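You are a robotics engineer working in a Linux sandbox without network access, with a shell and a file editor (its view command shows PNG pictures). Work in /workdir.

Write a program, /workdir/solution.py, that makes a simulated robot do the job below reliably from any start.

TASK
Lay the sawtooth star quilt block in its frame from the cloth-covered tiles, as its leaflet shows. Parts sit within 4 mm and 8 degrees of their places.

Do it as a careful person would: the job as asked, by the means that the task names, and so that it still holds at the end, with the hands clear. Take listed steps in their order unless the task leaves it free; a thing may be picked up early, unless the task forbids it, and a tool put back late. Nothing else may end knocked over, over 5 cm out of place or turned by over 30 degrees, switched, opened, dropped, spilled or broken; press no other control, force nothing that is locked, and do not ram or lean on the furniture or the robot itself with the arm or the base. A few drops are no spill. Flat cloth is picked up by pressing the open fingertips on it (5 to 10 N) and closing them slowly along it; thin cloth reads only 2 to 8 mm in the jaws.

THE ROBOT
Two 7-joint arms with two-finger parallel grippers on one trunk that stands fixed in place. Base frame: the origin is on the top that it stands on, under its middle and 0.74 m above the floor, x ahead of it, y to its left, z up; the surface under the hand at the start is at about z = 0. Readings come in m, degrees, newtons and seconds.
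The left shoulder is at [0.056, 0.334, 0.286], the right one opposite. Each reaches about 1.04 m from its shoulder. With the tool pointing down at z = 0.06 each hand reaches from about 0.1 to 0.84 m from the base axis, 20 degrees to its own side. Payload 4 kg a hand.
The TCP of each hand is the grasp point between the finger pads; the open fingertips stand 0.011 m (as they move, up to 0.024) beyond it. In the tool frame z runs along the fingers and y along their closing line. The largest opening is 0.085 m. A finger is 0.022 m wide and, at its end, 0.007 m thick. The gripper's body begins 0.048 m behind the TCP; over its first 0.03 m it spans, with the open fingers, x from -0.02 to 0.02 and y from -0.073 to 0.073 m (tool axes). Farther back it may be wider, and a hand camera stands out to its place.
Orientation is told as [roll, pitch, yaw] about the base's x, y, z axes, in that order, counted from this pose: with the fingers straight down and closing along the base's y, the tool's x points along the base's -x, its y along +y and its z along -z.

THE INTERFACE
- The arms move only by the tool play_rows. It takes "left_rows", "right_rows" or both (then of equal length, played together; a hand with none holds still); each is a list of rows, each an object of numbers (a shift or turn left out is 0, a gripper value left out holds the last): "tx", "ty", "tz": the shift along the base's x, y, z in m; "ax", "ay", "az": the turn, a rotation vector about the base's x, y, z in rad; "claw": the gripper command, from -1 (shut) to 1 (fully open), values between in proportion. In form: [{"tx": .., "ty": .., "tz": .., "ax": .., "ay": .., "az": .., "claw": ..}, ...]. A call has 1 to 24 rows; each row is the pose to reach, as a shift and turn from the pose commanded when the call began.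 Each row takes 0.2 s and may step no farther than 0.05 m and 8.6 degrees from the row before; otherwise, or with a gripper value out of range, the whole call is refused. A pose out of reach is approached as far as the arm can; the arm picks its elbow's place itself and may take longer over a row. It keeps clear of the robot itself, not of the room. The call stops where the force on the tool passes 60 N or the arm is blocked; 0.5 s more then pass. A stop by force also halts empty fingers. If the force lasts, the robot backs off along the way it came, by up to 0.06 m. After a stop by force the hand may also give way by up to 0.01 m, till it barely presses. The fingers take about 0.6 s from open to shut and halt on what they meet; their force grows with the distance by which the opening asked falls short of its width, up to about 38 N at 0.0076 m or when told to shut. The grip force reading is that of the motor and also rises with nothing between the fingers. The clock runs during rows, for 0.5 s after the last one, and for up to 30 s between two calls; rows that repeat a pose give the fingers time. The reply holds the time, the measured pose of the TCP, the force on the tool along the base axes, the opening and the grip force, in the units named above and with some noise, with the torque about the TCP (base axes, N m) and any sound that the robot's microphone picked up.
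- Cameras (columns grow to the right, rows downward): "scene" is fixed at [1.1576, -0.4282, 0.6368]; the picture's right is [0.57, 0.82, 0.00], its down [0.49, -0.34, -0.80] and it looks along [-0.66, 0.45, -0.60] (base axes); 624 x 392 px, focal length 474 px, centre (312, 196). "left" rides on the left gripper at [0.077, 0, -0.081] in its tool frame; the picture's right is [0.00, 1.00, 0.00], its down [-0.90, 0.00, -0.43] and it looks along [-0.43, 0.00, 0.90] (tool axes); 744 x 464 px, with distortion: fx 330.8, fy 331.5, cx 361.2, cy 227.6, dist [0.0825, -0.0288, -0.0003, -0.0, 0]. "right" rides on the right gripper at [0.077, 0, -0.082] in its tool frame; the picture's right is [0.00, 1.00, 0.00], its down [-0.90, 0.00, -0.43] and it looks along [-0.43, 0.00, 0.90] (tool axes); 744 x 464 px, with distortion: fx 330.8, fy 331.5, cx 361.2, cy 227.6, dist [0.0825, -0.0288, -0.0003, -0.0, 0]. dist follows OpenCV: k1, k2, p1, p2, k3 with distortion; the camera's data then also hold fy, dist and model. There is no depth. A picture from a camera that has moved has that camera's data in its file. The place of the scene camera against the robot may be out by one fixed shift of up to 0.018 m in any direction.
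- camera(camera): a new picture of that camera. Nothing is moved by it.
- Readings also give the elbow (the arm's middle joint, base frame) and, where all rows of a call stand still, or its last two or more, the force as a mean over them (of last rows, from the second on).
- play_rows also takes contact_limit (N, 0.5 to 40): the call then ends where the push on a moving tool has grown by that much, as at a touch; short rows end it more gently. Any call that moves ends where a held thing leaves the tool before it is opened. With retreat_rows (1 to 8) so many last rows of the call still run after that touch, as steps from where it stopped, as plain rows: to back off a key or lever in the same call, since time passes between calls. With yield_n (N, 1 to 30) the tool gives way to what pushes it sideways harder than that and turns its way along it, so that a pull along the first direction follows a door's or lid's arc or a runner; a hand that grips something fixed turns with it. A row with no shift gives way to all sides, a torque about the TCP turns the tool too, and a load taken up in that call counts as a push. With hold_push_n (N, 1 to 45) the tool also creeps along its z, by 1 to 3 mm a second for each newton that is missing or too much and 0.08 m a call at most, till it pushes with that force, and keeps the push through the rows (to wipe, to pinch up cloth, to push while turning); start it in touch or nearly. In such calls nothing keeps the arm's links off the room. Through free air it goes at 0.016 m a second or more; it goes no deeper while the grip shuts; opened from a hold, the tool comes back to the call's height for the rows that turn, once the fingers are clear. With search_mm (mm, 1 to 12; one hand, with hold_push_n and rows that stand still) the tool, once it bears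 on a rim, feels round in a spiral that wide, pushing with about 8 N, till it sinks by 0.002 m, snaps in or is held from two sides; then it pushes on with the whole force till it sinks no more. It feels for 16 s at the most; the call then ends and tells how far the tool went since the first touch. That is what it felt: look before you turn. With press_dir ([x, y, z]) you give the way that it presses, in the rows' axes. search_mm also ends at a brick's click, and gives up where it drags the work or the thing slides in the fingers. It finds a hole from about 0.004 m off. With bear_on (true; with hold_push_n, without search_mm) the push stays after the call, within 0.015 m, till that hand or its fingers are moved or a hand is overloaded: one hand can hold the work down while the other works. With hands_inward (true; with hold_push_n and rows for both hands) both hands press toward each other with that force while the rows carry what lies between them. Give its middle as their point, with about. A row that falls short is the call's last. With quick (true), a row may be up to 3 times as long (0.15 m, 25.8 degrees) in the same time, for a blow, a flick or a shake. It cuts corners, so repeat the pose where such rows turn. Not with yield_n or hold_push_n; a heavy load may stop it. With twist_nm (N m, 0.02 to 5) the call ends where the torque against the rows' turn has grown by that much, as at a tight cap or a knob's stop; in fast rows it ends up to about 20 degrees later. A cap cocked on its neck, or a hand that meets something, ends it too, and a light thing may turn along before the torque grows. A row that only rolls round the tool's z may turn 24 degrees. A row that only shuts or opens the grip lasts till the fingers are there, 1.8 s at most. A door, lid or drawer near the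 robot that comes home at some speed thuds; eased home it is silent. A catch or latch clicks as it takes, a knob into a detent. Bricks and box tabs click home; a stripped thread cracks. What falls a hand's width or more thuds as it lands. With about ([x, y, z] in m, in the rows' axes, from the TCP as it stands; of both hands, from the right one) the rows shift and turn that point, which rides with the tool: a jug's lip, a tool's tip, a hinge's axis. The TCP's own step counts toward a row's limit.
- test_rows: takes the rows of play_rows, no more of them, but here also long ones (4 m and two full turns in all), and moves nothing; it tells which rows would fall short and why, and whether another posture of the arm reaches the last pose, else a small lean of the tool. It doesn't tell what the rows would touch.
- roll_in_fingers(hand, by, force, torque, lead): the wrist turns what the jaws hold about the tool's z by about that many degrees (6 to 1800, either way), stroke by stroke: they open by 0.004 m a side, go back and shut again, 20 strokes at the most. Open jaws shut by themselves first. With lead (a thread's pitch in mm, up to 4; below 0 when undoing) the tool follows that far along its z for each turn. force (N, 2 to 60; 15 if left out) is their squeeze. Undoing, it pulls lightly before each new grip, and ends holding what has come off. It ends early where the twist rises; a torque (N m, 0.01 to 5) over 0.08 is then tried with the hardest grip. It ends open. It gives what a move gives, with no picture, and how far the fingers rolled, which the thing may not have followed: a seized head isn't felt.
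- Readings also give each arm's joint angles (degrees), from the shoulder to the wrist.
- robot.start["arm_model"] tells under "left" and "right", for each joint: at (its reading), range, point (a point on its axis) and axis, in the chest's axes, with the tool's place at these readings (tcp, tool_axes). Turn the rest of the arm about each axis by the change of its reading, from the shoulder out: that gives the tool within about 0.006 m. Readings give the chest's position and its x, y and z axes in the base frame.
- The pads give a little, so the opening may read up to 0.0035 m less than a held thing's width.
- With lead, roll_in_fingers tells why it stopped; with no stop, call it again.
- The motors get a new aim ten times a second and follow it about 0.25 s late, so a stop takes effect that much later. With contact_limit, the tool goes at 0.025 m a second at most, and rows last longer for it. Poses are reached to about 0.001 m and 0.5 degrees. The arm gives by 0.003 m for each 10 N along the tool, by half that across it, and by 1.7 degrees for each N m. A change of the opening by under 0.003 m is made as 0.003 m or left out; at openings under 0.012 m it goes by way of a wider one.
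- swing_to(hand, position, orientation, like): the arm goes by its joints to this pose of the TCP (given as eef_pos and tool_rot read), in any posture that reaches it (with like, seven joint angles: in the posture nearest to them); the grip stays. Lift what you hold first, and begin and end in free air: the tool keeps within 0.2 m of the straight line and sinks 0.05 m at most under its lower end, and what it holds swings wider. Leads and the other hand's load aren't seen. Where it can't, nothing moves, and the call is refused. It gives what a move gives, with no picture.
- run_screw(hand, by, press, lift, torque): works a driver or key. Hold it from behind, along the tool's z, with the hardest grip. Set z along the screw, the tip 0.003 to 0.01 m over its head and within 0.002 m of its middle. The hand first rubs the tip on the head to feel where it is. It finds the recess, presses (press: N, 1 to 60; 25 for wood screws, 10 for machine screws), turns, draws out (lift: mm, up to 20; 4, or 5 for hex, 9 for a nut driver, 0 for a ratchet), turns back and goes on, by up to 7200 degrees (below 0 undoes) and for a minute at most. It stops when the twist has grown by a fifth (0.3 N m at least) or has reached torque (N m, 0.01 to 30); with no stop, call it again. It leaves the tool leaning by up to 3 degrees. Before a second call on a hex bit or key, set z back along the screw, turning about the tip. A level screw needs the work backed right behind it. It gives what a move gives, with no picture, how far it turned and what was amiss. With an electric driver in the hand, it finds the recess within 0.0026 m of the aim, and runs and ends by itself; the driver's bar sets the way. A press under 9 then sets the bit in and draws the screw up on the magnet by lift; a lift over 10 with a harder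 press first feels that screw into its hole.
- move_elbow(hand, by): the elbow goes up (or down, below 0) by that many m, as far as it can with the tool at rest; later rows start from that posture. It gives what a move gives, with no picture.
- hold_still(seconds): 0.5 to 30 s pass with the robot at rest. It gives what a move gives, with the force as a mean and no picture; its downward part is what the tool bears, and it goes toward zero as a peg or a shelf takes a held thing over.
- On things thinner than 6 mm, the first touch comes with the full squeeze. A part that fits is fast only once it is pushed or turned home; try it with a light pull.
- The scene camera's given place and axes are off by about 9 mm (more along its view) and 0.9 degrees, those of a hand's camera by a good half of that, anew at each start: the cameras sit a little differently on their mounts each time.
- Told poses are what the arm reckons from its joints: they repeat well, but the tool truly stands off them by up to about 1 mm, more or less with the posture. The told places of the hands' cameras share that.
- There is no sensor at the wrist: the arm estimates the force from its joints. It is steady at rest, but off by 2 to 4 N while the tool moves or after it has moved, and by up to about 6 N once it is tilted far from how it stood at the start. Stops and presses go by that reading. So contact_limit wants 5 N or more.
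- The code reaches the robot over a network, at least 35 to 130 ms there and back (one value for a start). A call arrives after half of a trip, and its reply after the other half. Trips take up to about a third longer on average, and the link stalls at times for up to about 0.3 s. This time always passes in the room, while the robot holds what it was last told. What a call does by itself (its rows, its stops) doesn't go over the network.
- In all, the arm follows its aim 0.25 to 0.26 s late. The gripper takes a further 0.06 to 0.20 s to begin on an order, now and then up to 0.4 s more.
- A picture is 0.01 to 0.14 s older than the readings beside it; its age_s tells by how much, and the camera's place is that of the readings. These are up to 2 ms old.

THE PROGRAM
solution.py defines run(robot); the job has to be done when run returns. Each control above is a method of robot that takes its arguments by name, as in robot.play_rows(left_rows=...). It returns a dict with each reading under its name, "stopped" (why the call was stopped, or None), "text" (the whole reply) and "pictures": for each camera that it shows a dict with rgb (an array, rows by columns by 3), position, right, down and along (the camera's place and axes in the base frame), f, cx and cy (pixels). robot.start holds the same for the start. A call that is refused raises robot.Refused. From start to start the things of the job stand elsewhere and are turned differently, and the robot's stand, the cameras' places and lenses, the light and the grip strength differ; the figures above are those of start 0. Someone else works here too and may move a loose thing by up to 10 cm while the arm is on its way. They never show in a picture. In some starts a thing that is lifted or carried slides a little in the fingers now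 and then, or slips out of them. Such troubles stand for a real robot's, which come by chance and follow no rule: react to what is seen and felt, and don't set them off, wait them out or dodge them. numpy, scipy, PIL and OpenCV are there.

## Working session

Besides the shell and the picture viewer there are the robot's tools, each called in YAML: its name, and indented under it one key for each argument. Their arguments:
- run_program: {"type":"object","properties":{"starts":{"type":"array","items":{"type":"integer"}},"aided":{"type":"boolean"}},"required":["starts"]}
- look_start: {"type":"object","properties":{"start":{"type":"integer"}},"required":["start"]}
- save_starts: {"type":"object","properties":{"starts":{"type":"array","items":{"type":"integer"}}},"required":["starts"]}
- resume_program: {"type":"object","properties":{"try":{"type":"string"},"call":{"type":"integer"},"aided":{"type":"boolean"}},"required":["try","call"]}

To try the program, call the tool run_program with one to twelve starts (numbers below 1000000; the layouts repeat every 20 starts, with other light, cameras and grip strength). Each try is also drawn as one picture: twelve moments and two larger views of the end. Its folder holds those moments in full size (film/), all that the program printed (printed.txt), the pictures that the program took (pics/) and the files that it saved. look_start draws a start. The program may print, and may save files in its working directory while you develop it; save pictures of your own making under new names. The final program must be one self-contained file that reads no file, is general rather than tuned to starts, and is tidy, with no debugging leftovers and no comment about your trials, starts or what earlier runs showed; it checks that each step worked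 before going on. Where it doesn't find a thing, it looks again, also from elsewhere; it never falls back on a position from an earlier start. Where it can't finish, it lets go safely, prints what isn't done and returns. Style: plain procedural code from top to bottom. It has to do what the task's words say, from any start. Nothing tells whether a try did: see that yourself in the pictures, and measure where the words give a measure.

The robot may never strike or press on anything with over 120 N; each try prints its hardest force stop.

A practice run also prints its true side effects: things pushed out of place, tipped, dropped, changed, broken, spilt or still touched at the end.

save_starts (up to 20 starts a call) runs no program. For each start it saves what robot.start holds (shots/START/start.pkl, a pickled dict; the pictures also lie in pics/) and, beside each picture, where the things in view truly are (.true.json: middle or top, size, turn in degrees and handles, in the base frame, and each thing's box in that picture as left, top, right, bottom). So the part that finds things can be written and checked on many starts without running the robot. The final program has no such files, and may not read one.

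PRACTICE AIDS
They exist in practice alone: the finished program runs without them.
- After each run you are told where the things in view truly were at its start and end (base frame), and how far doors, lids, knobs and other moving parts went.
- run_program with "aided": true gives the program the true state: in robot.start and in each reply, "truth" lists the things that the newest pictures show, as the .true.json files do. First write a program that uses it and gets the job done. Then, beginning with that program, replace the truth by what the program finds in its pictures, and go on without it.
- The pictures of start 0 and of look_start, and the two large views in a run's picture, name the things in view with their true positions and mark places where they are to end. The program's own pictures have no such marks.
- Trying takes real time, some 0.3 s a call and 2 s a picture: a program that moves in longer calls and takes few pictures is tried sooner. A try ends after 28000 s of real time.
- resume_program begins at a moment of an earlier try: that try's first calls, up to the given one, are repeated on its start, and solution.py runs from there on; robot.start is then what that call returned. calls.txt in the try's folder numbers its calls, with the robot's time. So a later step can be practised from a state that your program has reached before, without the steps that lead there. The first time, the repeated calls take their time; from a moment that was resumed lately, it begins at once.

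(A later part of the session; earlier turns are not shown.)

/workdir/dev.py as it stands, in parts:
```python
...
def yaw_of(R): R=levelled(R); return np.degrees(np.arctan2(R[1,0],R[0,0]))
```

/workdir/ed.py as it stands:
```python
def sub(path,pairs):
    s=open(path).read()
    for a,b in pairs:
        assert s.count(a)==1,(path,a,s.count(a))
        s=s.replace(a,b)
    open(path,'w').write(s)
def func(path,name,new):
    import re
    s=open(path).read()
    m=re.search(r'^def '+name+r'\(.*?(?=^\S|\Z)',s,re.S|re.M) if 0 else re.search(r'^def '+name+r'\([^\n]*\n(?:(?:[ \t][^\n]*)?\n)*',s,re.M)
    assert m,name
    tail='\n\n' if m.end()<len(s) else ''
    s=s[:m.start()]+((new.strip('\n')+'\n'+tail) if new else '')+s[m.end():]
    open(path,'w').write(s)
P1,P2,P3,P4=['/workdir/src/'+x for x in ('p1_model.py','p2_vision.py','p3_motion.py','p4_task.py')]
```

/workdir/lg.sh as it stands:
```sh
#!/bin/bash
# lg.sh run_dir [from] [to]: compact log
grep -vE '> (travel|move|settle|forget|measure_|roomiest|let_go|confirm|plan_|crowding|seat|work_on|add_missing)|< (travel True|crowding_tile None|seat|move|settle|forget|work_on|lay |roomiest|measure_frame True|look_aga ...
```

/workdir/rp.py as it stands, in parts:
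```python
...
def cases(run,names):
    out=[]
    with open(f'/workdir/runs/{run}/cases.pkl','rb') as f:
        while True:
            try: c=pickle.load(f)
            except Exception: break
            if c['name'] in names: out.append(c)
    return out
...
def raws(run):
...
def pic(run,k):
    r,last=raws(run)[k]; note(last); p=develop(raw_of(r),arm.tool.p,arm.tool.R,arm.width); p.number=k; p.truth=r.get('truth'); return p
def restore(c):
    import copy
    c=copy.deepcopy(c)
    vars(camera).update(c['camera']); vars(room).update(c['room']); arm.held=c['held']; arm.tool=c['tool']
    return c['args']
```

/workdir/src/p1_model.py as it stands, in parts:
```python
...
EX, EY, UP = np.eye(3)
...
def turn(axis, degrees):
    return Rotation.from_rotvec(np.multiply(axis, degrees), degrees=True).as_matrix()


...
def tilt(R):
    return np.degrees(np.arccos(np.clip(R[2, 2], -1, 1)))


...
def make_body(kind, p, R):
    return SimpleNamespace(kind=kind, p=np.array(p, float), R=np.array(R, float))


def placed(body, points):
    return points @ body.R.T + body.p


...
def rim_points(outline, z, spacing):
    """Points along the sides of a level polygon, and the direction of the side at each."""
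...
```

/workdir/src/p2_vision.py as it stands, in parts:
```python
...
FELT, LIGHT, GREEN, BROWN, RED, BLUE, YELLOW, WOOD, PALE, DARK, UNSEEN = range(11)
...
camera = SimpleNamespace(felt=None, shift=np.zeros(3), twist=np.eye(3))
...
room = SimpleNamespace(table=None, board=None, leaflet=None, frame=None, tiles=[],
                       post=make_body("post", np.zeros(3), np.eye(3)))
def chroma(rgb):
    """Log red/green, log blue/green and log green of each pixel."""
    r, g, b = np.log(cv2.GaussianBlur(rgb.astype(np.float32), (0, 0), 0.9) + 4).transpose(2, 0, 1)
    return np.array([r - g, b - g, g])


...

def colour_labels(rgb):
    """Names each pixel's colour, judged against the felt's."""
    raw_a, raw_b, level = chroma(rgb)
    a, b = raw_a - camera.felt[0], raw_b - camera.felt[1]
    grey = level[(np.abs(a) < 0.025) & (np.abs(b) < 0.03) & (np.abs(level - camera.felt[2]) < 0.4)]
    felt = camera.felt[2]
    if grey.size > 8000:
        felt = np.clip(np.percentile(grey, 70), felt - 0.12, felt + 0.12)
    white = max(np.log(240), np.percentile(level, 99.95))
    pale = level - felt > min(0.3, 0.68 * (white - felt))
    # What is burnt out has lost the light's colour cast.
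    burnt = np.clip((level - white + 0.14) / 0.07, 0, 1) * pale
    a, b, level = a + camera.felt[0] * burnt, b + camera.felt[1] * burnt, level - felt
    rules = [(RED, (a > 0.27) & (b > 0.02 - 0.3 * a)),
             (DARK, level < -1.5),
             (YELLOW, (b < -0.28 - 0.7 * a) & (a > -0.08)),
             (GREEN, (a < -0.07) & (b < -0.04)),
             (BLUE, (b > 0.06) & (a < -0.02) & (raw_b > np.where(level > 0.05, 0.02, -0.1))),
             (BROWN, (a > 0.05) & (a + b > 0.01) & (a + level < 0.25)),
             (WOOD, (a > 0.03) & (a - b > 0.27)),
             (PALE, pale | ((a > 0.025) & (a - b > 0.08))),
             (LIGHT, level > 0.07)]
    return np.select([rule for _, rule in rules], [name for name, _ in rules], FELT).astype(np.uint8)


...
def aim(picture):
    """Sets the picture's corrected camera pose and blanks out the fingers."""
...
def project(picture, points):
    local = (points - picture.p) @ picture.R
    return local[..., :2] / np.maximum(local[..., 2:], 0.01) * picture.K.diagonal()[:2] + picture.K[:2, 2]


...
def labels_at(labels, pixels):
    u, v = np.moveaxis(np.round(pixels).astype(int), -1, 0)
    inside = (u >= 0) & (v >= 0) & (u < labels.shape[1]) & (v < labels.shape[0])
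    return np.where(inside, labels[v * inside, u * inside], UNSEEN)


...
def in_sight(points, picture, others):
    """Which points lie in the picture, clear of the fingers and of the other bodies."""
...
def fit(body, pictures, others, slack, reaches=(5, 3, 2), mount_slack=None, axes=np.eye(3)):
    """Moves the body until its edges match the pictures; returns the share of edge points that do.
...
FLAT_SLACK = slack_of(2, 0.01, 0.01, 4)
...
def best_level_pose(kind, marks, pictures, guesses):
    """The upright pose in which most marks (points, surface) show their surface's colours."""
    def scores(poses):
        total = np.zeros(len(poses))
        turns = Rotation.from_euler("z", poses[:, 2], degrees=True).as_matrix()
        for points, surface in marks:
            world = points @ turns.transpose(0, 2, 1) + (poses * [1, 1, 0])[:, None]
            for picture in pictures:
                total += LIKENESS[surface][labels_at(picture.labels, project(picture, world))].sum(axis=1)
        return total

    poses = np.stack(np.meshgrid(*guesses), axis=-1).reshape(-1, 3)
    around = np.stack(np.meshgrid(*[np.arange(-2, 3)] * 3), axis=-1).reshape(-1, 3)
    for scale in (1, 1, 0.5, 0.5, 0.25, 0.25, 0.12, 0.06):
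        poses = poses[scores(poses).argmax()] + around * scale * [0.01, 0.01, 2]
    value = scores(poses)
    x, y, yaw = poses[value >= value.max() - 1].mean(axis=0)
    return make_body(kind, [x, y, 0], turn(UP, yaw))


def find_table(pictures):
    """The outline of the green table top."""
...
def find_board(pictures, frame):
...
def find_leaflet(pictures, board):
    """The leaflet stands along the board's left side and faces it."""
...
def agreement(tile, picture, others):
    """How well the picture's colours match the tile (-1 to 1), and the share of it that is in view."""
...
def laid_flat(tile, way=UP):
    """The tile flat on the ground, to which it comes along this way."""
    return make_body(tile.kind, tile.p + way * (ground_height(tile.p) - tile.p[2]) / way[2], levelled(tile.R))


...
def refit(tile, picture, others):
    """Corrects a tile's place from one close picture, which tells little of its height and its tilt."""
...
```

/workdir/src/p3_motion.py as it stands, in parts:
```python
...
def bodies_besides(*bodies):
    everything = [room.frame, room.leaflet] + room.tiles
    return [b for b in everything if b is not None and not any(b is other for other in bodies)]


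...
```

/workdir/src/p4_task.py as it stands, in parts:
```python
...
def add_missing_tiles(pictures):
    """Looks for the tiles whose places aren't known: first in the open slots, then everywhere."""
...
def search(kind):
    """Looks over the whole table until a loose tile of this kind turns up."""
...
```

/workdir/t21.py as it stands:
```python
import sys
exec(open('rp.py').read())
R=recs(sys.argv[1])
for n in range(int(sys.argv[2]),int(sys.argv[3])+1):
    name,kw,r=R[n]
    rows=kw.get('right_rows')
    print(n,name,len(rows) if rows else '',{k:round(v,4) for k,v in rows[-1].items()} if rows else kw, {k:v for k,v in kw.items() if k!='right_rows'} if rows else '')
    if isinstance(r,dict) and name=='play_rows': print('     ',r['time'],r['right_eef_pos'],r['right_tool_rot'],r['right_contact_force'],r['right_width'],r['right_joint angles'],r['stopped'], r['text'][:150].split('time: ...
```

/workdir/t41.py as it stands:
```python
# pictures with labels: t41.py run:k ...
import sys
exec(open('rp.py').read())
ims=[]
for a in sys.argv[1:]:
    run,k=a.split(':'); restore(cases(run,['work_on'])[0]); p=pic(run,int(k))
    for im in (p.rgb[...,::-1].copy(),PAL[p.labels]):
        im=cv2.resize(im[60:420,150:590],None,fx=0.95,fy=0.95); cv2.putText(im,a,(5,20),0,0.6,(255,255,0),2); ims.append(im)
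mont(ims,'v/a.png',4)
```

View /workdir/v/a.png

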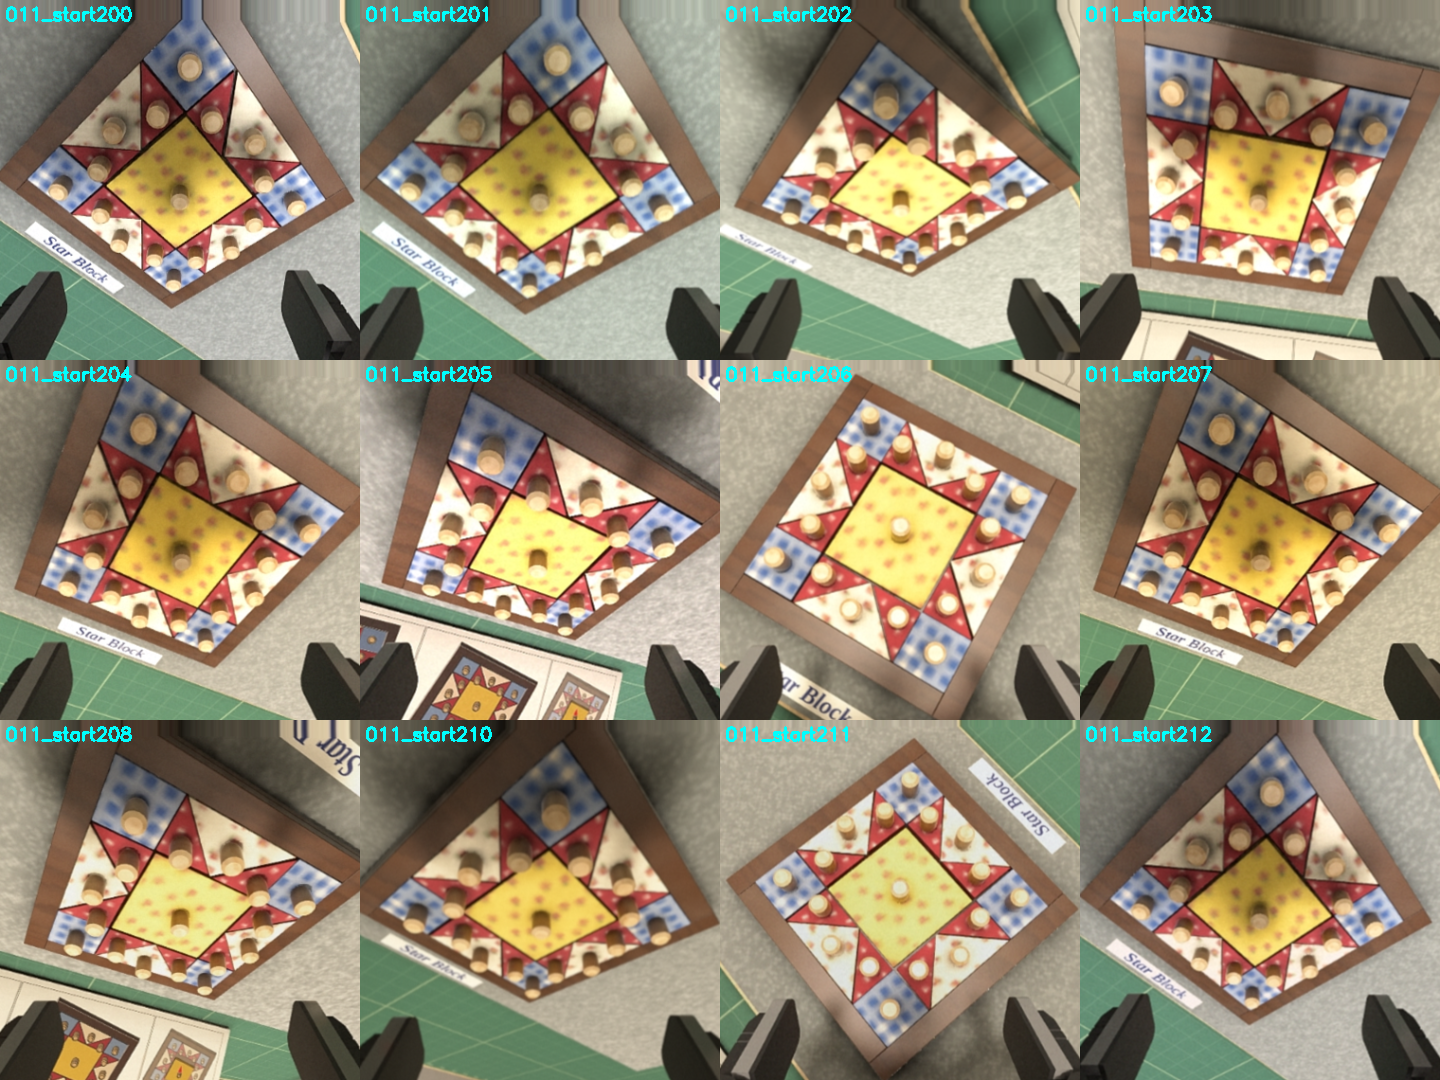

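```bash
cd /workdir && ./lg.sh 011_start211 40 100 260; echo; ./lg.sh 011_start211 205 262 200; timeout 100 python t21.py 011_start211 47 56 | cut -c1-260; timeout 300 python t41.py 011_start211:16 011_start211:17 011_start211:39 011_start211:44
```

```text
[ 49.0 n 47 pic 15] < add_missing_tiles None 17 tiles: yellow(665.2,88.8,8.0 yaw5.5 tilt0.0 q0.78) red(267.9,-40.6,8.0 yaw178.3 tilt0.0 q0.93) red(371.6,-98.1,8.0 yaw150.6 tilt0.0 q0.90) red(355.3,40.5,8.0 yaw-93.4 tilt0.0 q0.93) red(174.3,108.2,8.0 yaw125.2 t
[ 49.0 n 47 pic 15] < plan_laying [tool(0.0,0.0,36.1 yaw-30 lean0),blue(-57.0,57.0,7.0 yaw-90.0 tilt0.0)] cpu1.1
[ 49.0 n 47 pic 15] > take_hold blue(333.4,105.7,8.0 yaw81.3 tilt0.0 q0.91) tool(0.0,0.0,36.1 yaw-30 lean0)
[ 65.8 n 52 pic 16] ! take_hold Setback: the fingers did not shut on the tile as they should
[ 65.8 n 52 pic 16] ! work_on Setback: the fingers did not shut on the tile as they should
[ 65.8 n 52 pic 16] > recover
[ 70.2 n 56 pic 16] > look_again [0.3339, 0.1045, 0.019]
[ 75.2 n 62 pic 18] < add_missing_tiles None 17 tiles: yellow(665.2,88.8,8.0 yaw5.5 tilt0.0 q0.78) red(267.9,-40.6,8.0 yaw178.3 tilt0.0 q0.93) red(371.6,-98.1,8.0 yaw150.6 tilt0.0 q0.90) red(355.3,40.5,8.0 yaw-93.4 tilt0.0 q0.93) red(174.3,108.2,8.0 yaw125.2 t
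[ 75.2 n 62 pic 18] < plan_laying [tool(0.0,0.0,36.1 yaw60 lean0),blue(-57.0,57.0,7.0 yaw-90.0 tilt0.0)] 
[ 75.2 n 62 pic 18] > take_hold blue(270.4,145.0,8.0 yaw77.3 tilt0.0 q0.97) tool(0.0,0.0,36.1 yaw60 lean0)
[ 82.7 n 67 pic 19] < take_hold True blue(270.5,144.8,8.0 yaw77.1 tilt0.0 q0.94) held p[0.8, -0.1, 36.2] r[-155.7, -90.1, -0.1] world blue(270.5,144.8,8.0 yaw77.1 tilt0.0) w12.9
[ 84.3 n 68 pic 19] > lay blue(-57.0,57.0,7.0 yaw-90.0 tilt0.0)
[ 86.2 n 71 pic 20] < measure_held_tile True held p[0.2, -0.9, 37.0] r[153.9, 90.5, 4.2] world blue(433.6,90.7,55.5 yaw88.8 tilt2.9) w12.9
[ 93.5 n 75 pic 20] < let_go blue(433.0,92.4,15.3 yaw89.7 tilt0.4) 
[ 93.5 n 76 pic 21] < confirm None blue(433.0,92.4,15.3 yaw89.7 tilt0.4) inframe blue(-57.4,57.1,7.3 yaw90.1 tilt0.4)
[ 93.5 n 76 pic 21] < plan_laying [tool(0.0,0.0,36.1 yaw90 lean0),blue(57.0,-57.0,7.0 yaw90.0 tilt0.0)] 
[ 93.5 n 76 pic 21] > take_hold blue(268.3,46.5,8.0 yaw66.0 tilt0.0 q0.93) tool(0.0,0.0,36.1 yaw90 lean0)

[ 210.0 n 152 pic 37] < take_hold True cream(853.7,143.5,8.0 yaw-16.7 tilt0.0 q0.76) held p[-15.7, -0.3, 35.3] r[132.5, 76.3, 48.2] world cream(853.7,143.5,8.0 yaw-16.7 tilt0.0) w12.9
[ 211.6 n 153 pic 37] > lay cream(-60.3,0.0,7.0 yaw-90.0 tilt0.0)
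[ 216.2 n 156 pic 38] < measure_held_tile True held p[-15.1, 0.3, 35.7] r[132.3, 76.4, 48.1] world cream(429.7,34.7,55.7 yaw-90.4 tilt0.0) w12.9
[ 223.3 n 160 pic 38] < let_go cream(428.5,35.9,14.8 yaw-90.4 tilt0.1) 
[ 223.3 n 161 pic 39] > look_again [0.4287, 0.0358, 0.015]
[ 228.2 n 167 pic 41] < add_missing_tiles None 17 tiles: yellow(665.2,88.8,8.0 yaw5.5 tilt0.0 q0.78) red(267.9,-40.6,8.0 yaw178.3 tilt0.0 q0.93) red(371.6,-98.1,8.0 yaw150.6 tilt0.0 q0.90) red(355.3,4
[ 228.2 n 167 pic 41] < confirm None cream(428.5,35.9,14.8 yaw-90.4 tilt0.1) inframe cream(-61.1,-0.4,6.8 yaw-89.9 tilt0.1)
[ 228.2 n 167 pic 41] < plan_laying [tool(-5.0,8.7,37.4 yaw-60 lean40),cream(0.0,-60.3,7.0 yaw0.0 tilt0.0)] 
[ 228.2 n 167 pic 41] > take_hold cream(882.0,57.8,8.0 yaw68.9 tilt0.0 q0.79) tool(-5.0,8.7,37.4 yaw-60 lean40)
[ 237.2 n 172 pic 42] < take_hold True cream(882.6,57.9,8.0 yaw69.0 tilt0.0 q0.96) held p[-16.4, -0.5, 35.5] r[-132.6, 76.5, -48.0] world cream(882.6,57.9,8.0 yaw69.0 tilt0.0) w12.9
[ 238.8 n 173 pic 42] > lay cream(0.0,-60.3,7.0 yaw0.0 tilt0.0)
[ 243.1 n 176 pic 43] < measure_held_tile True held p[-16.3, 0.1, 35.5] r[-132.4, 76.7, -47.9] world cream(488.6,-25.1,56.0 yaw-0.3 tilt0.4) w12.9
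[ 250.2 n 180 pic 43] < let_go cream(489.5,-25.1,14.8 yaw-0.3 tilt0.2) 
[ 250.2 n 181 pic 44] > look_again [0.4896, -0.0253, 0.015]
[ 257.0 n 187 pic 46] < add_missing_tiles None 17 tiles: yellow(665.2,88.8,8.0 yaw5.5 tilt0.0 q0.78) red(267.9,-40.6,8.0 yaw178.3 tilt0.0 q0.93) red(371.6,-98.1,8.0 yaw150.6 tilt0.0 q0.90) red(355.3,4
[ 257.0 n 187 pic 46] < confirm None cream(489.5,-25.1,14.8 yaw-0.3 tilt0.2) inframe cream(1.0,-61.1,6.8 yaw0.2 tilt0.2)
[ 257.0 n 187 pic 46] < plan_laying [tool(0.0,0.0,36.1 yaw-160 lean0),red(26.9,-49.1,7.0 yaw180.0 tilt0.0)] cpu1.3
[ 257.0 n 187 pic 46] > take_hold red(371.6,-98.1,8.0 yaw150.6 tilt0.0 q0.90) tool(0.0,0.0,36.1 yaw-160 lean0)
47 camera  {'camera': 'right'} 
48 test_rows 15 {'tx': -0.4866, 'ty': 0.0557, 'tz': -0.1079, 'ax': -0.4607, 'ay': 0.5367, 'az': 0.5241} {}
49 play_rows 14 {'tx': -0.4866, 'ty': 0.0557, 'tz': -0.1059, 'ax': -0.4607, 'ay': 0.5367, 'az': 0.5241, 'claw': -0.5059} {}
      61.1 [0.3331, 0.1052, 0.0939] [0.0, 0.1, -128.7] [-0.4, 0.1, 0.0] 0.0213 [59.0, 40.3, 2.0, 89.8, -1.7, 49.7, -5.1] None 
50 camera  {'camera': 'right'} 
51 play_rows 11 {'tx': 0.0003, 'ty': -0.0007, 'tz': -0.05, 'ax': -0.0002, 'ay': 0.0002, 'az': -0.0006} {'contact_limit': 8}
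      64.2 [0.3339, 0.1046, 0.0441] [0.0, 0.1, -128.8] [0.0, -0.6, 1.4] 0.0213 [58.7, 45.1, 1.7, 91.8, -1.8, 43.1, -4.9] None 
52 play_rows 4 {'tx': 0.0, 'ty': 0.0, 'tz': 0.0, 'ax': 0.0, 'ay': 0.0, 'az': 0.0, 'claw': -1.0} {}
      65.8 [0.3339, 0.1045, 0.044] [0.0, 0.1, -128.8] [0.1, -0.5, 1.3] 0.0 [58.7, 45.1, 1.7, 91.8, -1.8, 43.1, -4.9] None 
53 play_rows 4 {'tx': 0.0, 'ty': 0.0, 'tz': 0.0, 'ax': 0.0, 'ay': 0.0, 'az': 0.0, 'claw': -0.5059} {}
      67.6 [0.3339, 0.1045, 0.044] [0.0, 0.1, -128.8] [0.1, -0.6, 1.2] 0.0209 [58.7, 45.1, 1.7, 91.8, -1.8, 43.1, -4.9] None 
54 play_rows 3 {'tx': 0.0002, 'ty': -0.0005, 'tz': 0.0499, 'ax': 0.0014, 'ay': -0.0011, 'az': -0.0015} {}
      68.8 [0.3344, 0.1038, 0.0945] [0.0, 0.2, -128.8] [1.8, -0.2, -0.4] 0.0209 [59.4, 40.2, 3.0, 90.0, -2.6, 49.7, -4.2] None 
55 test_rows 3 {'tx': 0.0, 'ty': -0.0844, 'tz': 0.046, 'ax': -0.0013, 'ay': 0.0012, 'az': -0.1018} {}
56 play_rows 4 {'tx': 0.0, 'ty': -0.0844, 'tz': 0.046, 'ax': -0.0013, 'ay': 0.0012, 'az': -0.1018} {}
      70.2 [0.3342, 0.0199, 0.1402] [-0.1, 0.1, -134.5] [-0.5, -0.4, -0.6] 0.0209 [54.7, 29.0, 4.3, 101.4, -2.8, 49.6, -3.6] None 
```

View /workdir/v/a.png

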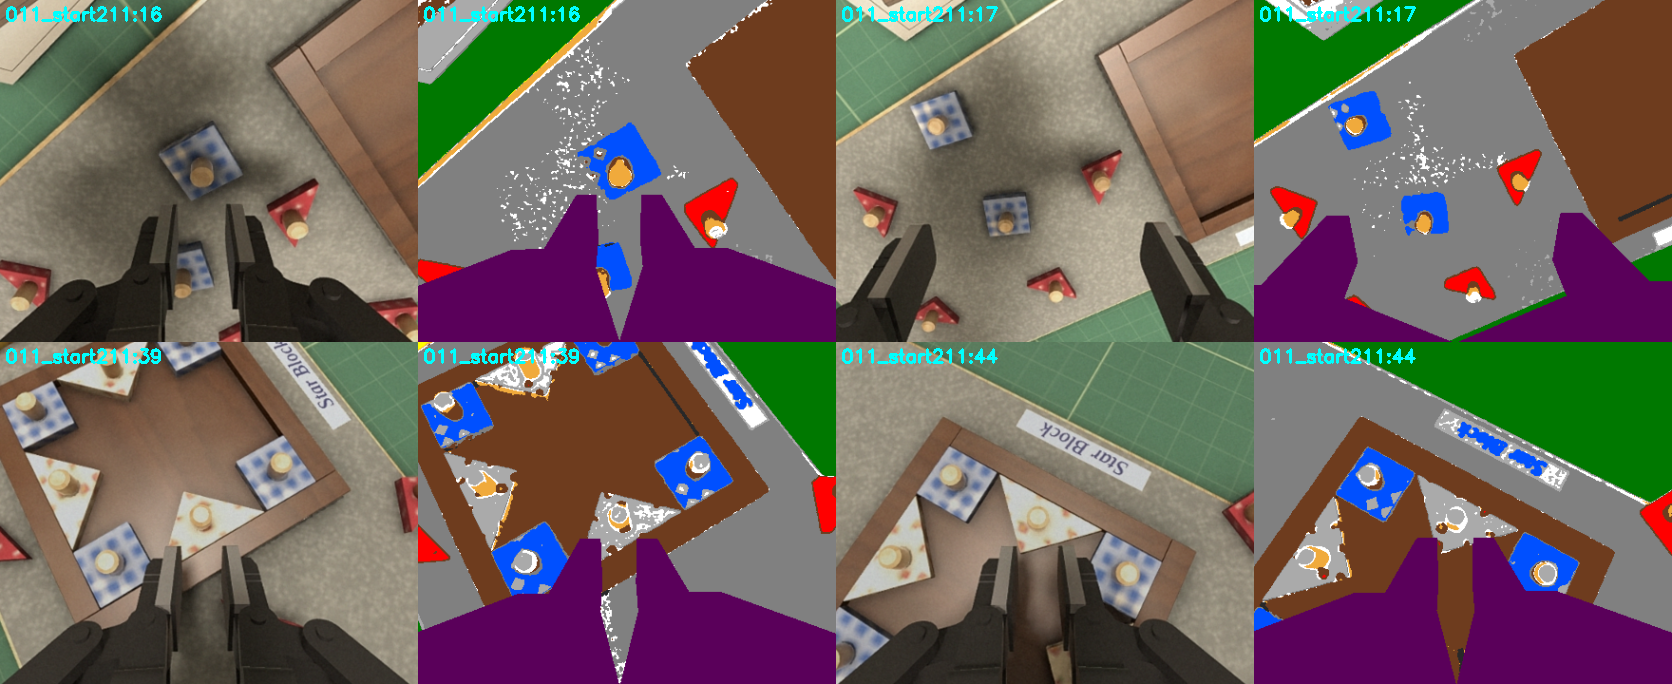

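```bash
cd /workdir && cat > t42.py <<'EOF'
# level of cream vs felt in confirm/take_hold pictures
import sys
exec(open('rp.py').read())
for run in sys.argv[1:]:
    print(run)
    for c in cases(run,['take_hold','confirm']):
        args=restore(c); tile=args[0]
        if tile.kind!='cream': continue
        k=args[1] if c['name']=='confirm' else c['pic']+1
        if k not in raws(run): continue
        p=pic(run,k)
        if np.linalg.norm(p.p-tile.p)>0.25: continue
        others=[b for b in bodies_besides() if np.linalg.norm(b.p-tile.p)>1e-6]
        refit(tile,p,others); col,iv=agreement(tile,p,others)
        A,Bb,L=chroma(p.rgb); a,b=A-camera.felt[0],Bb-camera.felt[1]
        grey=L[(np.abs(a)<0.025)&(np.abs(b)<0.03)&(np.abs(L-camera.felt[2])<0.4)]
        pts=placed(tile,rim_points(OUTLINE['cream']*0.7,PLATE,2*MM)[0]); u=np.int32(project(p,pts[in_sight(pts,p,others)]).round())
        if not len(u): continue
        m=[np.median(x[u[:,1],u[:,0]]) for x in (a,b,L)]
        print(f"  {k} {c['name'][:4]} col {col:.2f} q {tile.quality:.2f} ref {np.round(camera.felt,2)} grey n{grey.size} p70 {np.percentile(grey,70) if grey.size else 0:.2f} white {np.percentile(L,99.95):.2f} cream a{m[0]:.3f} b{m[1]:.3f} L{m[2]:.2f}")
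EOF
timeout 500 python t42.py 011_start211 011_start210 011_start202 011_start207
```

```text
011_start211
  31 take col 0.93 q 0.97 ref [ 0.05 -0.12  5.15] grey n112591 p70 5.12 white 5.48 cream a0.086 b-0.133 L4.97
  33 conf col 0.81 q 0.98 ref [ 0.05 -0.12  5.15] grey n115542 p70 5.18 white 5.47 cream a0.059 b-0.093 L5.20
  34 take col 0.72 q 0.95 ref [ 0.05 -0.12  5.15] grey n126583 p70 5.06 white 5.40 cream a0.085 b-0.109 L5.02
  36 conf col 0.80 q 0.96 ref [ 0.05 -0.12  5.15] grey n124234 p70 5.18 white 5.46 cream a0.066 b-0.104 L5.24
  37 take col 0.52 q 0.76 ref [ 0.05 -0.12  5.15] grey n36505 p70 5.05 white 5.40 cream a-0.020 b-0.026 L5.35
  39 conf col 0.29 q 0.43 ref [ 0.05 -0.12  5.15] grey n90721 p70 5.07 white 5.37 cream a-0.057 b0.062 L5.34
  42 take col 0.75 q 0.96 ref [ 0.05 -0.12  5.15] grey n58025 p70 5.06 white 5.41 cream a0.039 b-0.083 L5.25
  44 conf col 0.17 q 0.26 ref [ 0.05 -0.12  5.15] grey n113380 p70 5.03 white 5.34 cream a-0.057 b0.056 L5.32
011_start210
  28 take col 0.90 q 0.90 ref [ 0.04 -0.14  5.12] grey n134192 p70 5.10 white 5.56 cream a0.087 b-0.148 L4.94
  30 conf col 0.88 q 0.96 ref [ 0.04 -0.14  5.12] grey n114800 p70 5.09 white 5.42 cream a0.086 b-0.146 L4.90
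  34 take col -0.74 q 0.00 ref [ 0.04 -0.14  5.12] grey n112688 p70 5.19 white 5.55 cream a0.001 b0.008 L5.16
  37 take col 0.78 q 0.94 ref [ 0.04 -0.14  5.12] grey n124135 p70 5.21 white 5.56 cream a-0.041 b-0.029 L5.55
  39 conf col 0.73 q 0.97 ref [ 0.04 -0.14  5.12] grey n128859 p70 5.20 white 5.56 cream a-0.042 b0.008 L5.56
  40 take col 0.94 q 0.96 ref [ 0.04 -0.14  5.12] grey n97649 p70 5.12 white 5.54 cream a0.080 b-0.116 L5.12
  42 conf col 0.84 q 1.00 ref [ 0.04 -0.14  5.12] grey n64057 p70 5.18 white 5.56 cream a-0.028 b-0.055 L5.54
  43 take col 0.94 q 0.99 ref [ 0.04 -0.14  5.12] grey n80518 p70 5.14 white 5.56 cream a0.039 b-0.075 L5.47
  45 conf col 0.93 q 0.99 ref [ 0.04 -0.14  5.12] grey n42218 p70 5.10 white 5.56 cream a0.021 b-0.053 L5.49
  46 take col 0.95 q 0.92 ref [ 0.04 -0.14  5.12] grey n28648 p70 5.18 white 5.56 cream a0.094 b-0.150 L4.86
  48 conf col 0.84 q 0.84 ref [ 0.04 -0.14  5.12] grey n135586 p70 5.24 white 5.56 cream a0.092 b-0.152 L4.96
011_start202
  29 take col 0.80 q 0.97 ref [ 0.   -0.11  5.32] grey n118944 p70 5.37 white 5.56 cream a0.073 b-0.091 L5.41
  31 conf col 0.75 q 0.99 ref [ 0.   -0.11  5.32] grey n102898 p70 5.33 white 5.56 cream a0.018 b-0.025 L5.53
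  32 take col 0.86 q 0.99 ref [ 0.   -0.11  5.32] grey n135998 p70 5.35 white 5.56 cream a0.075 b-0.103 L5.30
  34 conf col 0.81 q 0.94 ref [ 0.   -0.11  5.32] grey n79346 p70 5.28 white 5.56 cream a0.040 b-0.045 L5.49
  35 take col 0.73 q 0.97 ref [ 0.   -0.11  5.32] grey n127934 p70 5.35 white 5.56 cream a-0.003 b0.072 L5.56
  37 conf col 0.77 q 0.96 ref [ 0.   -0.11  5.32] grey n137816 p70 5.38 white 5.56 cream a0.000 b-0.033 L5.55
  38 take col 0.79 q 0.87 ref [ 0.   -0.11  5.32] grey n67525 p70 5.36 white 5.56 cream a-0.003 b0.106 L5.56
  40 conf col 0.81 q 0.83 ref [ 0.   -0.11  5.32] grey n58378 p70 5.40 white 5.56 cream a-0.003 b0.105 L5.56
  41 take col 0.91 q 0.90 ref [ 0.   -0.11  5.32] grey n72715 p70 5.38 white 5.56 cream a0.087 b-0.121 L5.15
  43 conf col 0.92 q 0.97 ref [ 0.   -0.11  5.32] grey n115357 p70 5.31 white 5.56 cream a0.094 b-0.150 L5.00
011_start207
  28 take col 0.91 q 0.99 ref [ 0.06 -0.16  5.23] grey n130937 p70 5.21 white 5.56 cream a0.080 b-0.142 L5.07
  30 conf col 0.87 q 0.94 ref [ 0.06 -0.16  5.23] grey n128329 p70 5.22 white 5.56 cream a0.082 b-0.149 L5.01
  31 take col 0.79 q 1.00 ref [ 0.06 -0.16  5.23] grey n137169 p70 5.19 white 5.54 cream a0.045 b-0.079 L5.37
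  33 conf col 0.83 q 0.94 ref [ 0.06 -0.16  5.23] grey n124708 p70 5.22 white 5.52 cream a-0.026 b0.017 L5.50
  34 take col 0.96 q 0.99 ref [ 0.06 -0.16  5.23] grey n87668 p70 5.24 white 5.56 cream a-0.019 b-0.014 L5.52
  36 conf col 0.73 q 0.97 ref [ 0.06 -0.16  5.23] grey n158791 p70 5.25 white 5.56 cream a-0.041 b0.047 L5.54
  37 take col 0.79 q 0.97 ref [ 0.06 -0.16  5.23] grey n82424 p70 5.20 white 5.54 cream a-0.002 b-0.018 L5.50
  39 conf col 0.46 q 0.68 ref [ 0.06 -0.16  5.23] grey n38729 p70 5.27 white 5.56 cream a-0.052 b0.027 L5.55
  43 take col 0.89 q 0.95 ref [ 0.06 -0.16  5.23] grey n52641 p70 5.21 white 5.49 cream a0.081 b-0.139 L5.00
  45 conf col 0.88 q 0.94 ref [ 0.06 -0.16  5.23] grey n62728 p70 5.21 white 5.50 cream a0.094 b-0.154 L4.91
```

```bash
cd /workdir && cat > t43.py <<'EOF'
# A/B of colour_labels variants on close-up cases: prints min/mean colour agreement per kind
import sys
exec(open('rp.py').read())
src=open('src/p2_vision.py').read()
base=re.search(r'^def colour_labels.*?(?=^def )',src,re.S|re.M).group(0)
variants={'old':base,'new':base.replace("white = max(np.log(240), np.percentile(level, 99.95))","white = max(min(np.log(240), felt + 0.28), np.percentile(level, 99.95))")}
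assert variants['old']!=variants['new']
F={}
for k,v in variants.items():
    g=dict(globals()); exec(v,g); F[k]=g['colour_labels']
for run in sys.argv[1:]:
    A={}
    for c in cases(run,['take_hold','confirm']):
        args=restore(c); tile=args[0]
        k=args[1] if c['name']=='confirm' else c['pic']+1
        if k not in raws(run): continue
        p=pic(run,k)
        if np.linalg.norm(p.p-tile.p)>0.25: continue
        others=[b for b in bodies_besides() if np.linalg.norm(b.p-tile.p)>1e-6]
        if c['name']=='confirm' and tilt(tile.R)<40: tile=laid_flat(tile)
        fit(tile,[p],others,FLAT_SLACK,(3,2)); row=[]; un=p.colours==UNSEEN
        for name in F:
            p.colours=np.where(un,UNSEEN,F[name](p.rgb)).astype(np.uint8); aim(p); row.append(agreement(tile,p,others)[0])
        if max(row)>0.05: A.setdefault(tile.kind,[]).append(row)
    print(run[-8:],np.round(camera.felt[2],2),' '.join(f"{kd} {np.min(v,0).round(2)} {np.mean(v,0).round(2)};" for kd,v in sorted(A.items())),flush=True)
EOF
(timeout 570 python t43.py $(ls runs | grep -E '^011_') > v/o1.txt 2>&1 &) ; timeout 570 python t43.py $(ls runs | grep -E '^(009|010)_'); sleep 3; cat v/o1.txt
```

```text
9_start0 4.82 blue [0.49 0.49] [0.69 0.69]; cream [0.8 0.8] [0.87 0.87]; red [0.63 0.63] [0.85 0.85]; yellow [0.9 0.9] [0.91 0.91];
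_start10 5.06 blue [0.51 0.51] [0.7 0.7]; cream [0.79 0.79] [0.87 0.87]; red [0.66 0.66] [0.89 0.89]; yellow [0.9 0.9] [0.91 0.91];
_start11 5.28 blue [0.42 0.42] [0.63 0.63]; cream [0.65 0.65] [0.78 0.78]; red [0.53 0.53] [0.82 0.82]; yellow [0.93 0.93] [0.94 0.94];
_start12 5.14 blue [0.43 0.43] [0.69 0.69]; cream [0.85 0.85] [0.91 0.91]; red [0.54 0.54] [0.83 0.83]; yellow [0.68 0.68] [0.8 0.8];
_start14 5.1 blue [0.52 0.52] [0.7 0.7]; cream [0.8 0.8] [0.88 0.88]; red [0.58 0.58] [0.83 0.83]; yellow [0.93 0.93] [0.93 0.93];
_start18 5.06 blue [0.54 0.54] [0.72 0.72]; cream [0.78 0.78] [0.87 0.87]; red [0.33 0.33] [0.82 0.82]; yellow [0.9 0.9] [0.92 0.92];
start101 5.15 blue [0.49 0.49] [0.69 0.69]; cream [0.66 0.66] [0.85 0.85]; red [0.63 0.63] [0.84 0.84]; yellow [0.92 0.92] [0.93 0.93];
start102 5.43 blue [0.58 0.58] [0.76 0.76]; cream [0.63 0.63] [0.77 0.77]; red [0.59 0.59] [0.82 0.82]; yellow [0.74 0.74] [0.8 0.8];
start103 5.09 blue [0.51 0.51] [0.68 0.68]; cream [0.8 0.8] [0.9 0.9]; red [0.67 0.67] [0.83 0.83]; yellow [0.94 0.94] [0.94 0.94];
start104 5.13 blue [0.55 0.55] [0.69 0.69]; cream [0.77 0.77] [0.86 0.86]; red [0.64 0.64] [0.84 0.84]; yellow [0.91 0.91] [0.91 0.91];
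start109 5.15 blue [0.57 0.57] [0.75 0.75]; cream [0.76 0.76] [0.85 0.85]; red [0.58 0.58] [0.81 0.81]; yellow [0.89 0.89] [0.91 0.91];
start113 5.12 blue [0.45 0.45] [0.67 0.67]; cream [0.73 0.73] [0.86 0.86]; red [0.62 0.62] [0.83 0.83]; yellow [0.9 0.9] [0.92 0.92];
start115 5.17 blue [0.56 0.56] [0.74 0.74]; cream [0.63 0.63] [0.8 0.8]; red [0.64 0.64] [0.81 0.81]; yellow [0.82 0.82] [0.82 0.82];
start116 5.37 blue [0.46 0.46] [0.7 0.7]; cream [0.15 0.15] [0.71 0.71]; red [0.65 0.65] [0.83 0.83]; yellow [0.9 0.9] [0.91 0.91];
start117 5.1 blue [0.43 0.43] [0.66 0.67]; cream [0.71 0.71] [0.86 0.86]; red [0.64 0.64] [0.84 0.84]; yellow [0.92 0.92] [0.92 0.92];
start119 5.4 blue [0.51 0.51] [0.72 0.72]; cream [0.64 0.64] [0.8 0.8]; red [0.66 0.66] [0.85 0.85]; yellow [0.9 0.9] [0.93 0.93];
start200 5.12 blue [0.54 0.54] [0.68 0.68]; cream [0.65 0.65] [0.8 0.8]; red [0.57 0.57] [0.83 0.83]; yellow [0.92 0.92] [0.93 0.93];
start201 5.22 blue [0.52 0.52] [0.73 0.73]; cream [0.62 0.62] [0.84 0.84]; red [0.65 0.65] [0.85 0.85]; yellow [0.9 0.9] [0.91 0.91];
start202 5.32 blue [0.51 0.51] [0.75 0.75]; cream [0.75 0.75] [0.82 0.82]; red [0.67 0.67] [0.85 0.85]; yellow [0.93 0.93] [0.94 0.94];
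start203 5.19 blue [0.54 0.54] [0.69 0.69]; cream [0.79 0.79] [0.88 0.88]; red [0.6 0.6] [0.84 0.84]; yellow [0.91 0.91] [0.92 0.92];
start204 5.25 blue [0.55 0.55] [0.67 0.67]; cream [0.69 0.69] [0.84 0.84]; red [0.58 0.58] [0.87 0.87]; yellow [0.9 0.9] [0.9 0.9];
start205 5.35 blue [0.47 0.47] [0.63 0.63]; cream [0.62 0.62] [0.8 0.8]; red [0.66 0.66] [0.87 0.87]; yellow [0.93 0.93] [0.93 0.93];
start206 5.22 blue [0.48 0.48] [0.71 0.71]; cream [0.64 0.64] [0.82 0.82]; red [0.63 0.63] [0.85 0.85]; yellow [0.91 0.91] [0.93 0.93];
start207 5.23 blue [0.5 0.5] [0.66 0.66]; cream [0.46 0.46] [0.81 0.81]; red [0.59 0.59] [0.85 0.85]; yellow [0.9 0.9] [0.91 0.91];
start208 5.18 blue [0.52 0.52] [0.7 0.7]; cream [0.59 0.59] [0.78 0.78]; red [0.65 0.65] [0.87 0.87]; yellow [0.89 0.89] [0.89 0.89];
start210 5.12 blue [0.53 0.53] [0.73 0.73]; cream [0.72 0.72] [0.87 0.87]; red [0.56 0.56] [0.83 0.83]; yellow [0.91 0.91] [0.91 0.91];
start211 5.15 blue [0.4 0.4] [0.64 0.64]; cream [0.17 0.66] [0.63 0.79]; red [0.41 0.41] [0.83 0.83]; yellow [0.93 0.93] [0.93 0.93];
start212 5.2 blue [0.5 0.5] [0.69 0.69]; cream [0.75 0.75] [0.87 0.87]; red [0.65 0.65] [0.86 0.86]; yellow [0.92 0.92] [0.93 0.93];
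```

```bash
cd /workdir && cat > e3.py <<'EOF'
exec(open('ed.py').read())
sub(P2,[
("white = max(np.log(240), np.percentile(level, 99.95))","white = max(min(np.log(240), felt + 0.28), np.percentile(level, 99.95))"),
('''    """The upright pose in which most marks (points, surface) show their surface's colours."""
''','''    """The upright pose in which most marks (points, surface) show their surface's colours.

    Its quality is the mean likeness of the marks that are in view.
    """
'''),
("""    return make_body(kind, [x, y, 0], turn(UP, yaw))
""","""    body = make_body(kind, [x, y, 0], turn(UP, yaw))
    in_view = sum(np.sum(labels_at(picture.labels, project(picture, placed(body, points))) != UNSEEN)
                  for points, _ in marks for picture in pictures)
    body.quality = value.max() / max(in_view, 200)
    return body
"""),
])
EOF
python e3.py; cat > t44.py <<'EOF'
# bearings + finder on the first pictures of dev runs
import sys
exec(open('rp.py').read())
for run in sys.argv[1:]:
    c=cases(run,['add_missing_tiles'])[0]; ks=restore(c)[0]; old=cases(run,['work_on'])[0]['room']
    P=[pic(run,k) for k in ks]; t0=time.time()
    room.table=find_table(P); room.board=find_board(P,room.frame); room.leaflet=find_leaflet(P,room.board)
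    room.tiles=[]; add_missing_tiles(P)
    d=[min(np.linalg.norm(t.p-o.p) for o in old['tiles'] if o.kind==t.kind)*1e3 for t in room.tiles]
    print(run[-8:],f"board {room.board.quality:.2f} leaflet {room.leaflet.quality:.2f}",room.leaflet.p[:2].round(3),round(yaw_of(room.leaflet.R),1),'n',len(room.tiles),len(old['tiles']),'maxd',round(max(d),1),'q',np.sort([t.quality for t in room.tiles])[:3].round(2),np.sort([t.quality for t in old['tiles']])[:3].round(2),round(time.time()-t0),flush=True)
EOF
(timeout 570 python t44.py $(ls runs | grep -E '^011_') 010_start101 010_start102 > v/o1.txt 2>&1 &) ; timeout 570 python t44.py $(ls runs | grep -E '^(009|010)_' | grep -vE 'start10[12]'); sleep 20; cat v/o1.txt
```

```text
9_start0 board 0.81 leaflet 0.89 [0.541 0.208] -0.2 n 17 17 maxd 3.7 q [0.65 0.66 0.7 ] [0.65 0.67 0.71] 30
_start10 board 0.77 leaflet 0.88 [0.55 0.21] -0.3 n 17 17 maxd 1.7 q [0.76 0.83 0.83] [0.77 0.83 0.83] 6
_start11 board 0.84 leaflet 0.90 [0.491 0.208] -0.2 n 17 17 maxd 0.4 q [0.7  0.74 0.77] [0.7  0.73 0.77] 37
_start12 board 0.77 leaflet 0.86 [0.54  0.208] 0.0 n 17 17 maxd 1.4 q [0.79 0.83 0.86] [0.79 0.84 0.86] 9
_start14 board 0.75 leaflet 0.82 [0.49  0.209] -0.1 n 17 17 maxd 0.5 q [0.57 0.63 0.71] [0.57 0.63 0.71] 26
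_start18 board 0.78 leaflet 0.85 [0.531 0.208] 0.6 n 17 17 maxd 1.3 q [0.78 0.81 0.81] [0.78 0.81 0.81] 12
start103 board 0.80 leaflet 0.91 [0.571 0.209] -0.7 n 17 17 maxd 0.0 q [0.81 0.83 0.84] [0.81 0.83 0.84] 15
start104 board 0.78 leaflet 0.80 [0.541 0.207] -0.3 n 17 17 maxd 0.0 q [0.63 0.66 0.68] [0.63 0.66 0.68] 65
start109 board 0.79 leaflet 0.90 [0.54  0.208] 0.1 n 17 17 maxd 0.0 q [0.88 0.9  0.9 ] [0.88 0.9  0.9 ] 5
start113 board 0.79 leaflet 0.91 [0.579 0.208] -0.2 n 17 17 maxd 0.0 q [0.72 0.74 0.74] [0.72 0.74 0.74] 7
start115 board 0.80 leaflet 0.91 [0.53  0.205] 1.3 n 17 17 maxd 0.0 q [0.82 0.86 0.87] [0.82 0.86 0.87] 5
start116 board 0.73 leaflet 0.82 [0.54  0.209] 0.0 n 17 17 maxd 0.0 q [0.75 0.79 0.8 ] [0.73 0.79 0.8 ] 7
start117 board 0.79 leaflet 0.81 [0.55  0.207] -0.4 n 17 17 maxd 0.1 q [0.52 0.57 0.58] [0.52 0.56 0.57] 132
start119 board 0.73 leaflet 0.81 [0.54  0.208] -0.0 n 17 17 maxd 0.0 q [0.73 0.76 0.83] [0.73 0.76 0.81] 6
start200 board 0.83 leaflet 0.88 [0.54  0.208] -0.0 n 17 17 maxd 0.0 q [0.57 0.86 0.87] [0.57 0.86 0.87] 17
start201 board 0.80 leaflet 0.84 [0.541 0.206] -0.1 n 17 17 maxd 0.0 q [0.72 0.77 0.78] [0.72 0.77 0.78] 7
start202 board 0.79 leaflet 0.90 [0.54  0.208] 0.0 n 17 17 maxd 0.0 q [0.67 0.75 0.76] [0.67 0.75 0.76] 39
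start203 board 0.81 leaflet 0.91 [0.571 0.209] -0.8 n 17 17 maxd 0.0 q [0.73 0.74 0.82] [0.73 0.74 0.82] 6
start204 board 0.79 leaflet 0.83 [0.54  0.208] -0.1 n 17 17 maxd 0.0 q [0.74 0.78 0.81] [0.74 0.78 0.81] 7
start205 board 0.78 leaflet 0.89 [0.556 0.208] 0.2 n 17 17 maxd 0.0 q [0.72 0.72 0.74] [0.72 0.72 0.74] 8
start206 board 0.80 leaflet 0.85 [0.541 0.207] 0.1 n 17 17 maxd 0.0 q [0.7  0.75 0.78] [0.7  0.75 0.78] 6
start207 board 0.79 leaflet 0.86 [0.517 0.206] -0.0 n 17 17 maxd 0.0 q [0.75 0.78 0.85] [0.75 0.78 0.85] 7
start208 board 0.80 leaflet 0.88 [0.575 0.207] -0.5 n 17 17 maxd 0.0 q [0.75 0.75 0.78] [0.75 0.75 0.78] 6
start210 board 0.78 leaflet 0.88 [0.551 0.211] -0.3 n 17 17 maxd 0.0 q [0.68 0.7  0.71] [0.68 0.7  0.71] 53
start211 board 0.83 leaflet 0.85 [0.49  0.208] -0.0 n 17 17 maxd 0.1 q [0.77 0.77 0.79] [0.77 0.77 0.78] 6
start212 board 0.77 leaflet 0.85 [0.544 0.208] -0.0 n 17 17 maxd 0.0 q [0.78 0.85 0.85] [0.78 0.85 0.85] 9
start101 board 0.81 leaflet 0.85 [0.541 0.209] 0.0 n 17 17 maxd 0.0 q [0.78 0.82 0.83] [0.78 0.82 0.83] 6
start102 board 0.79 leaflet 0.88 [0.541 0.208] -0.1 n 17 17 maxd 0.0 q [0.68 0.69 0.73] [0.68 0.69 0.73] 50
```

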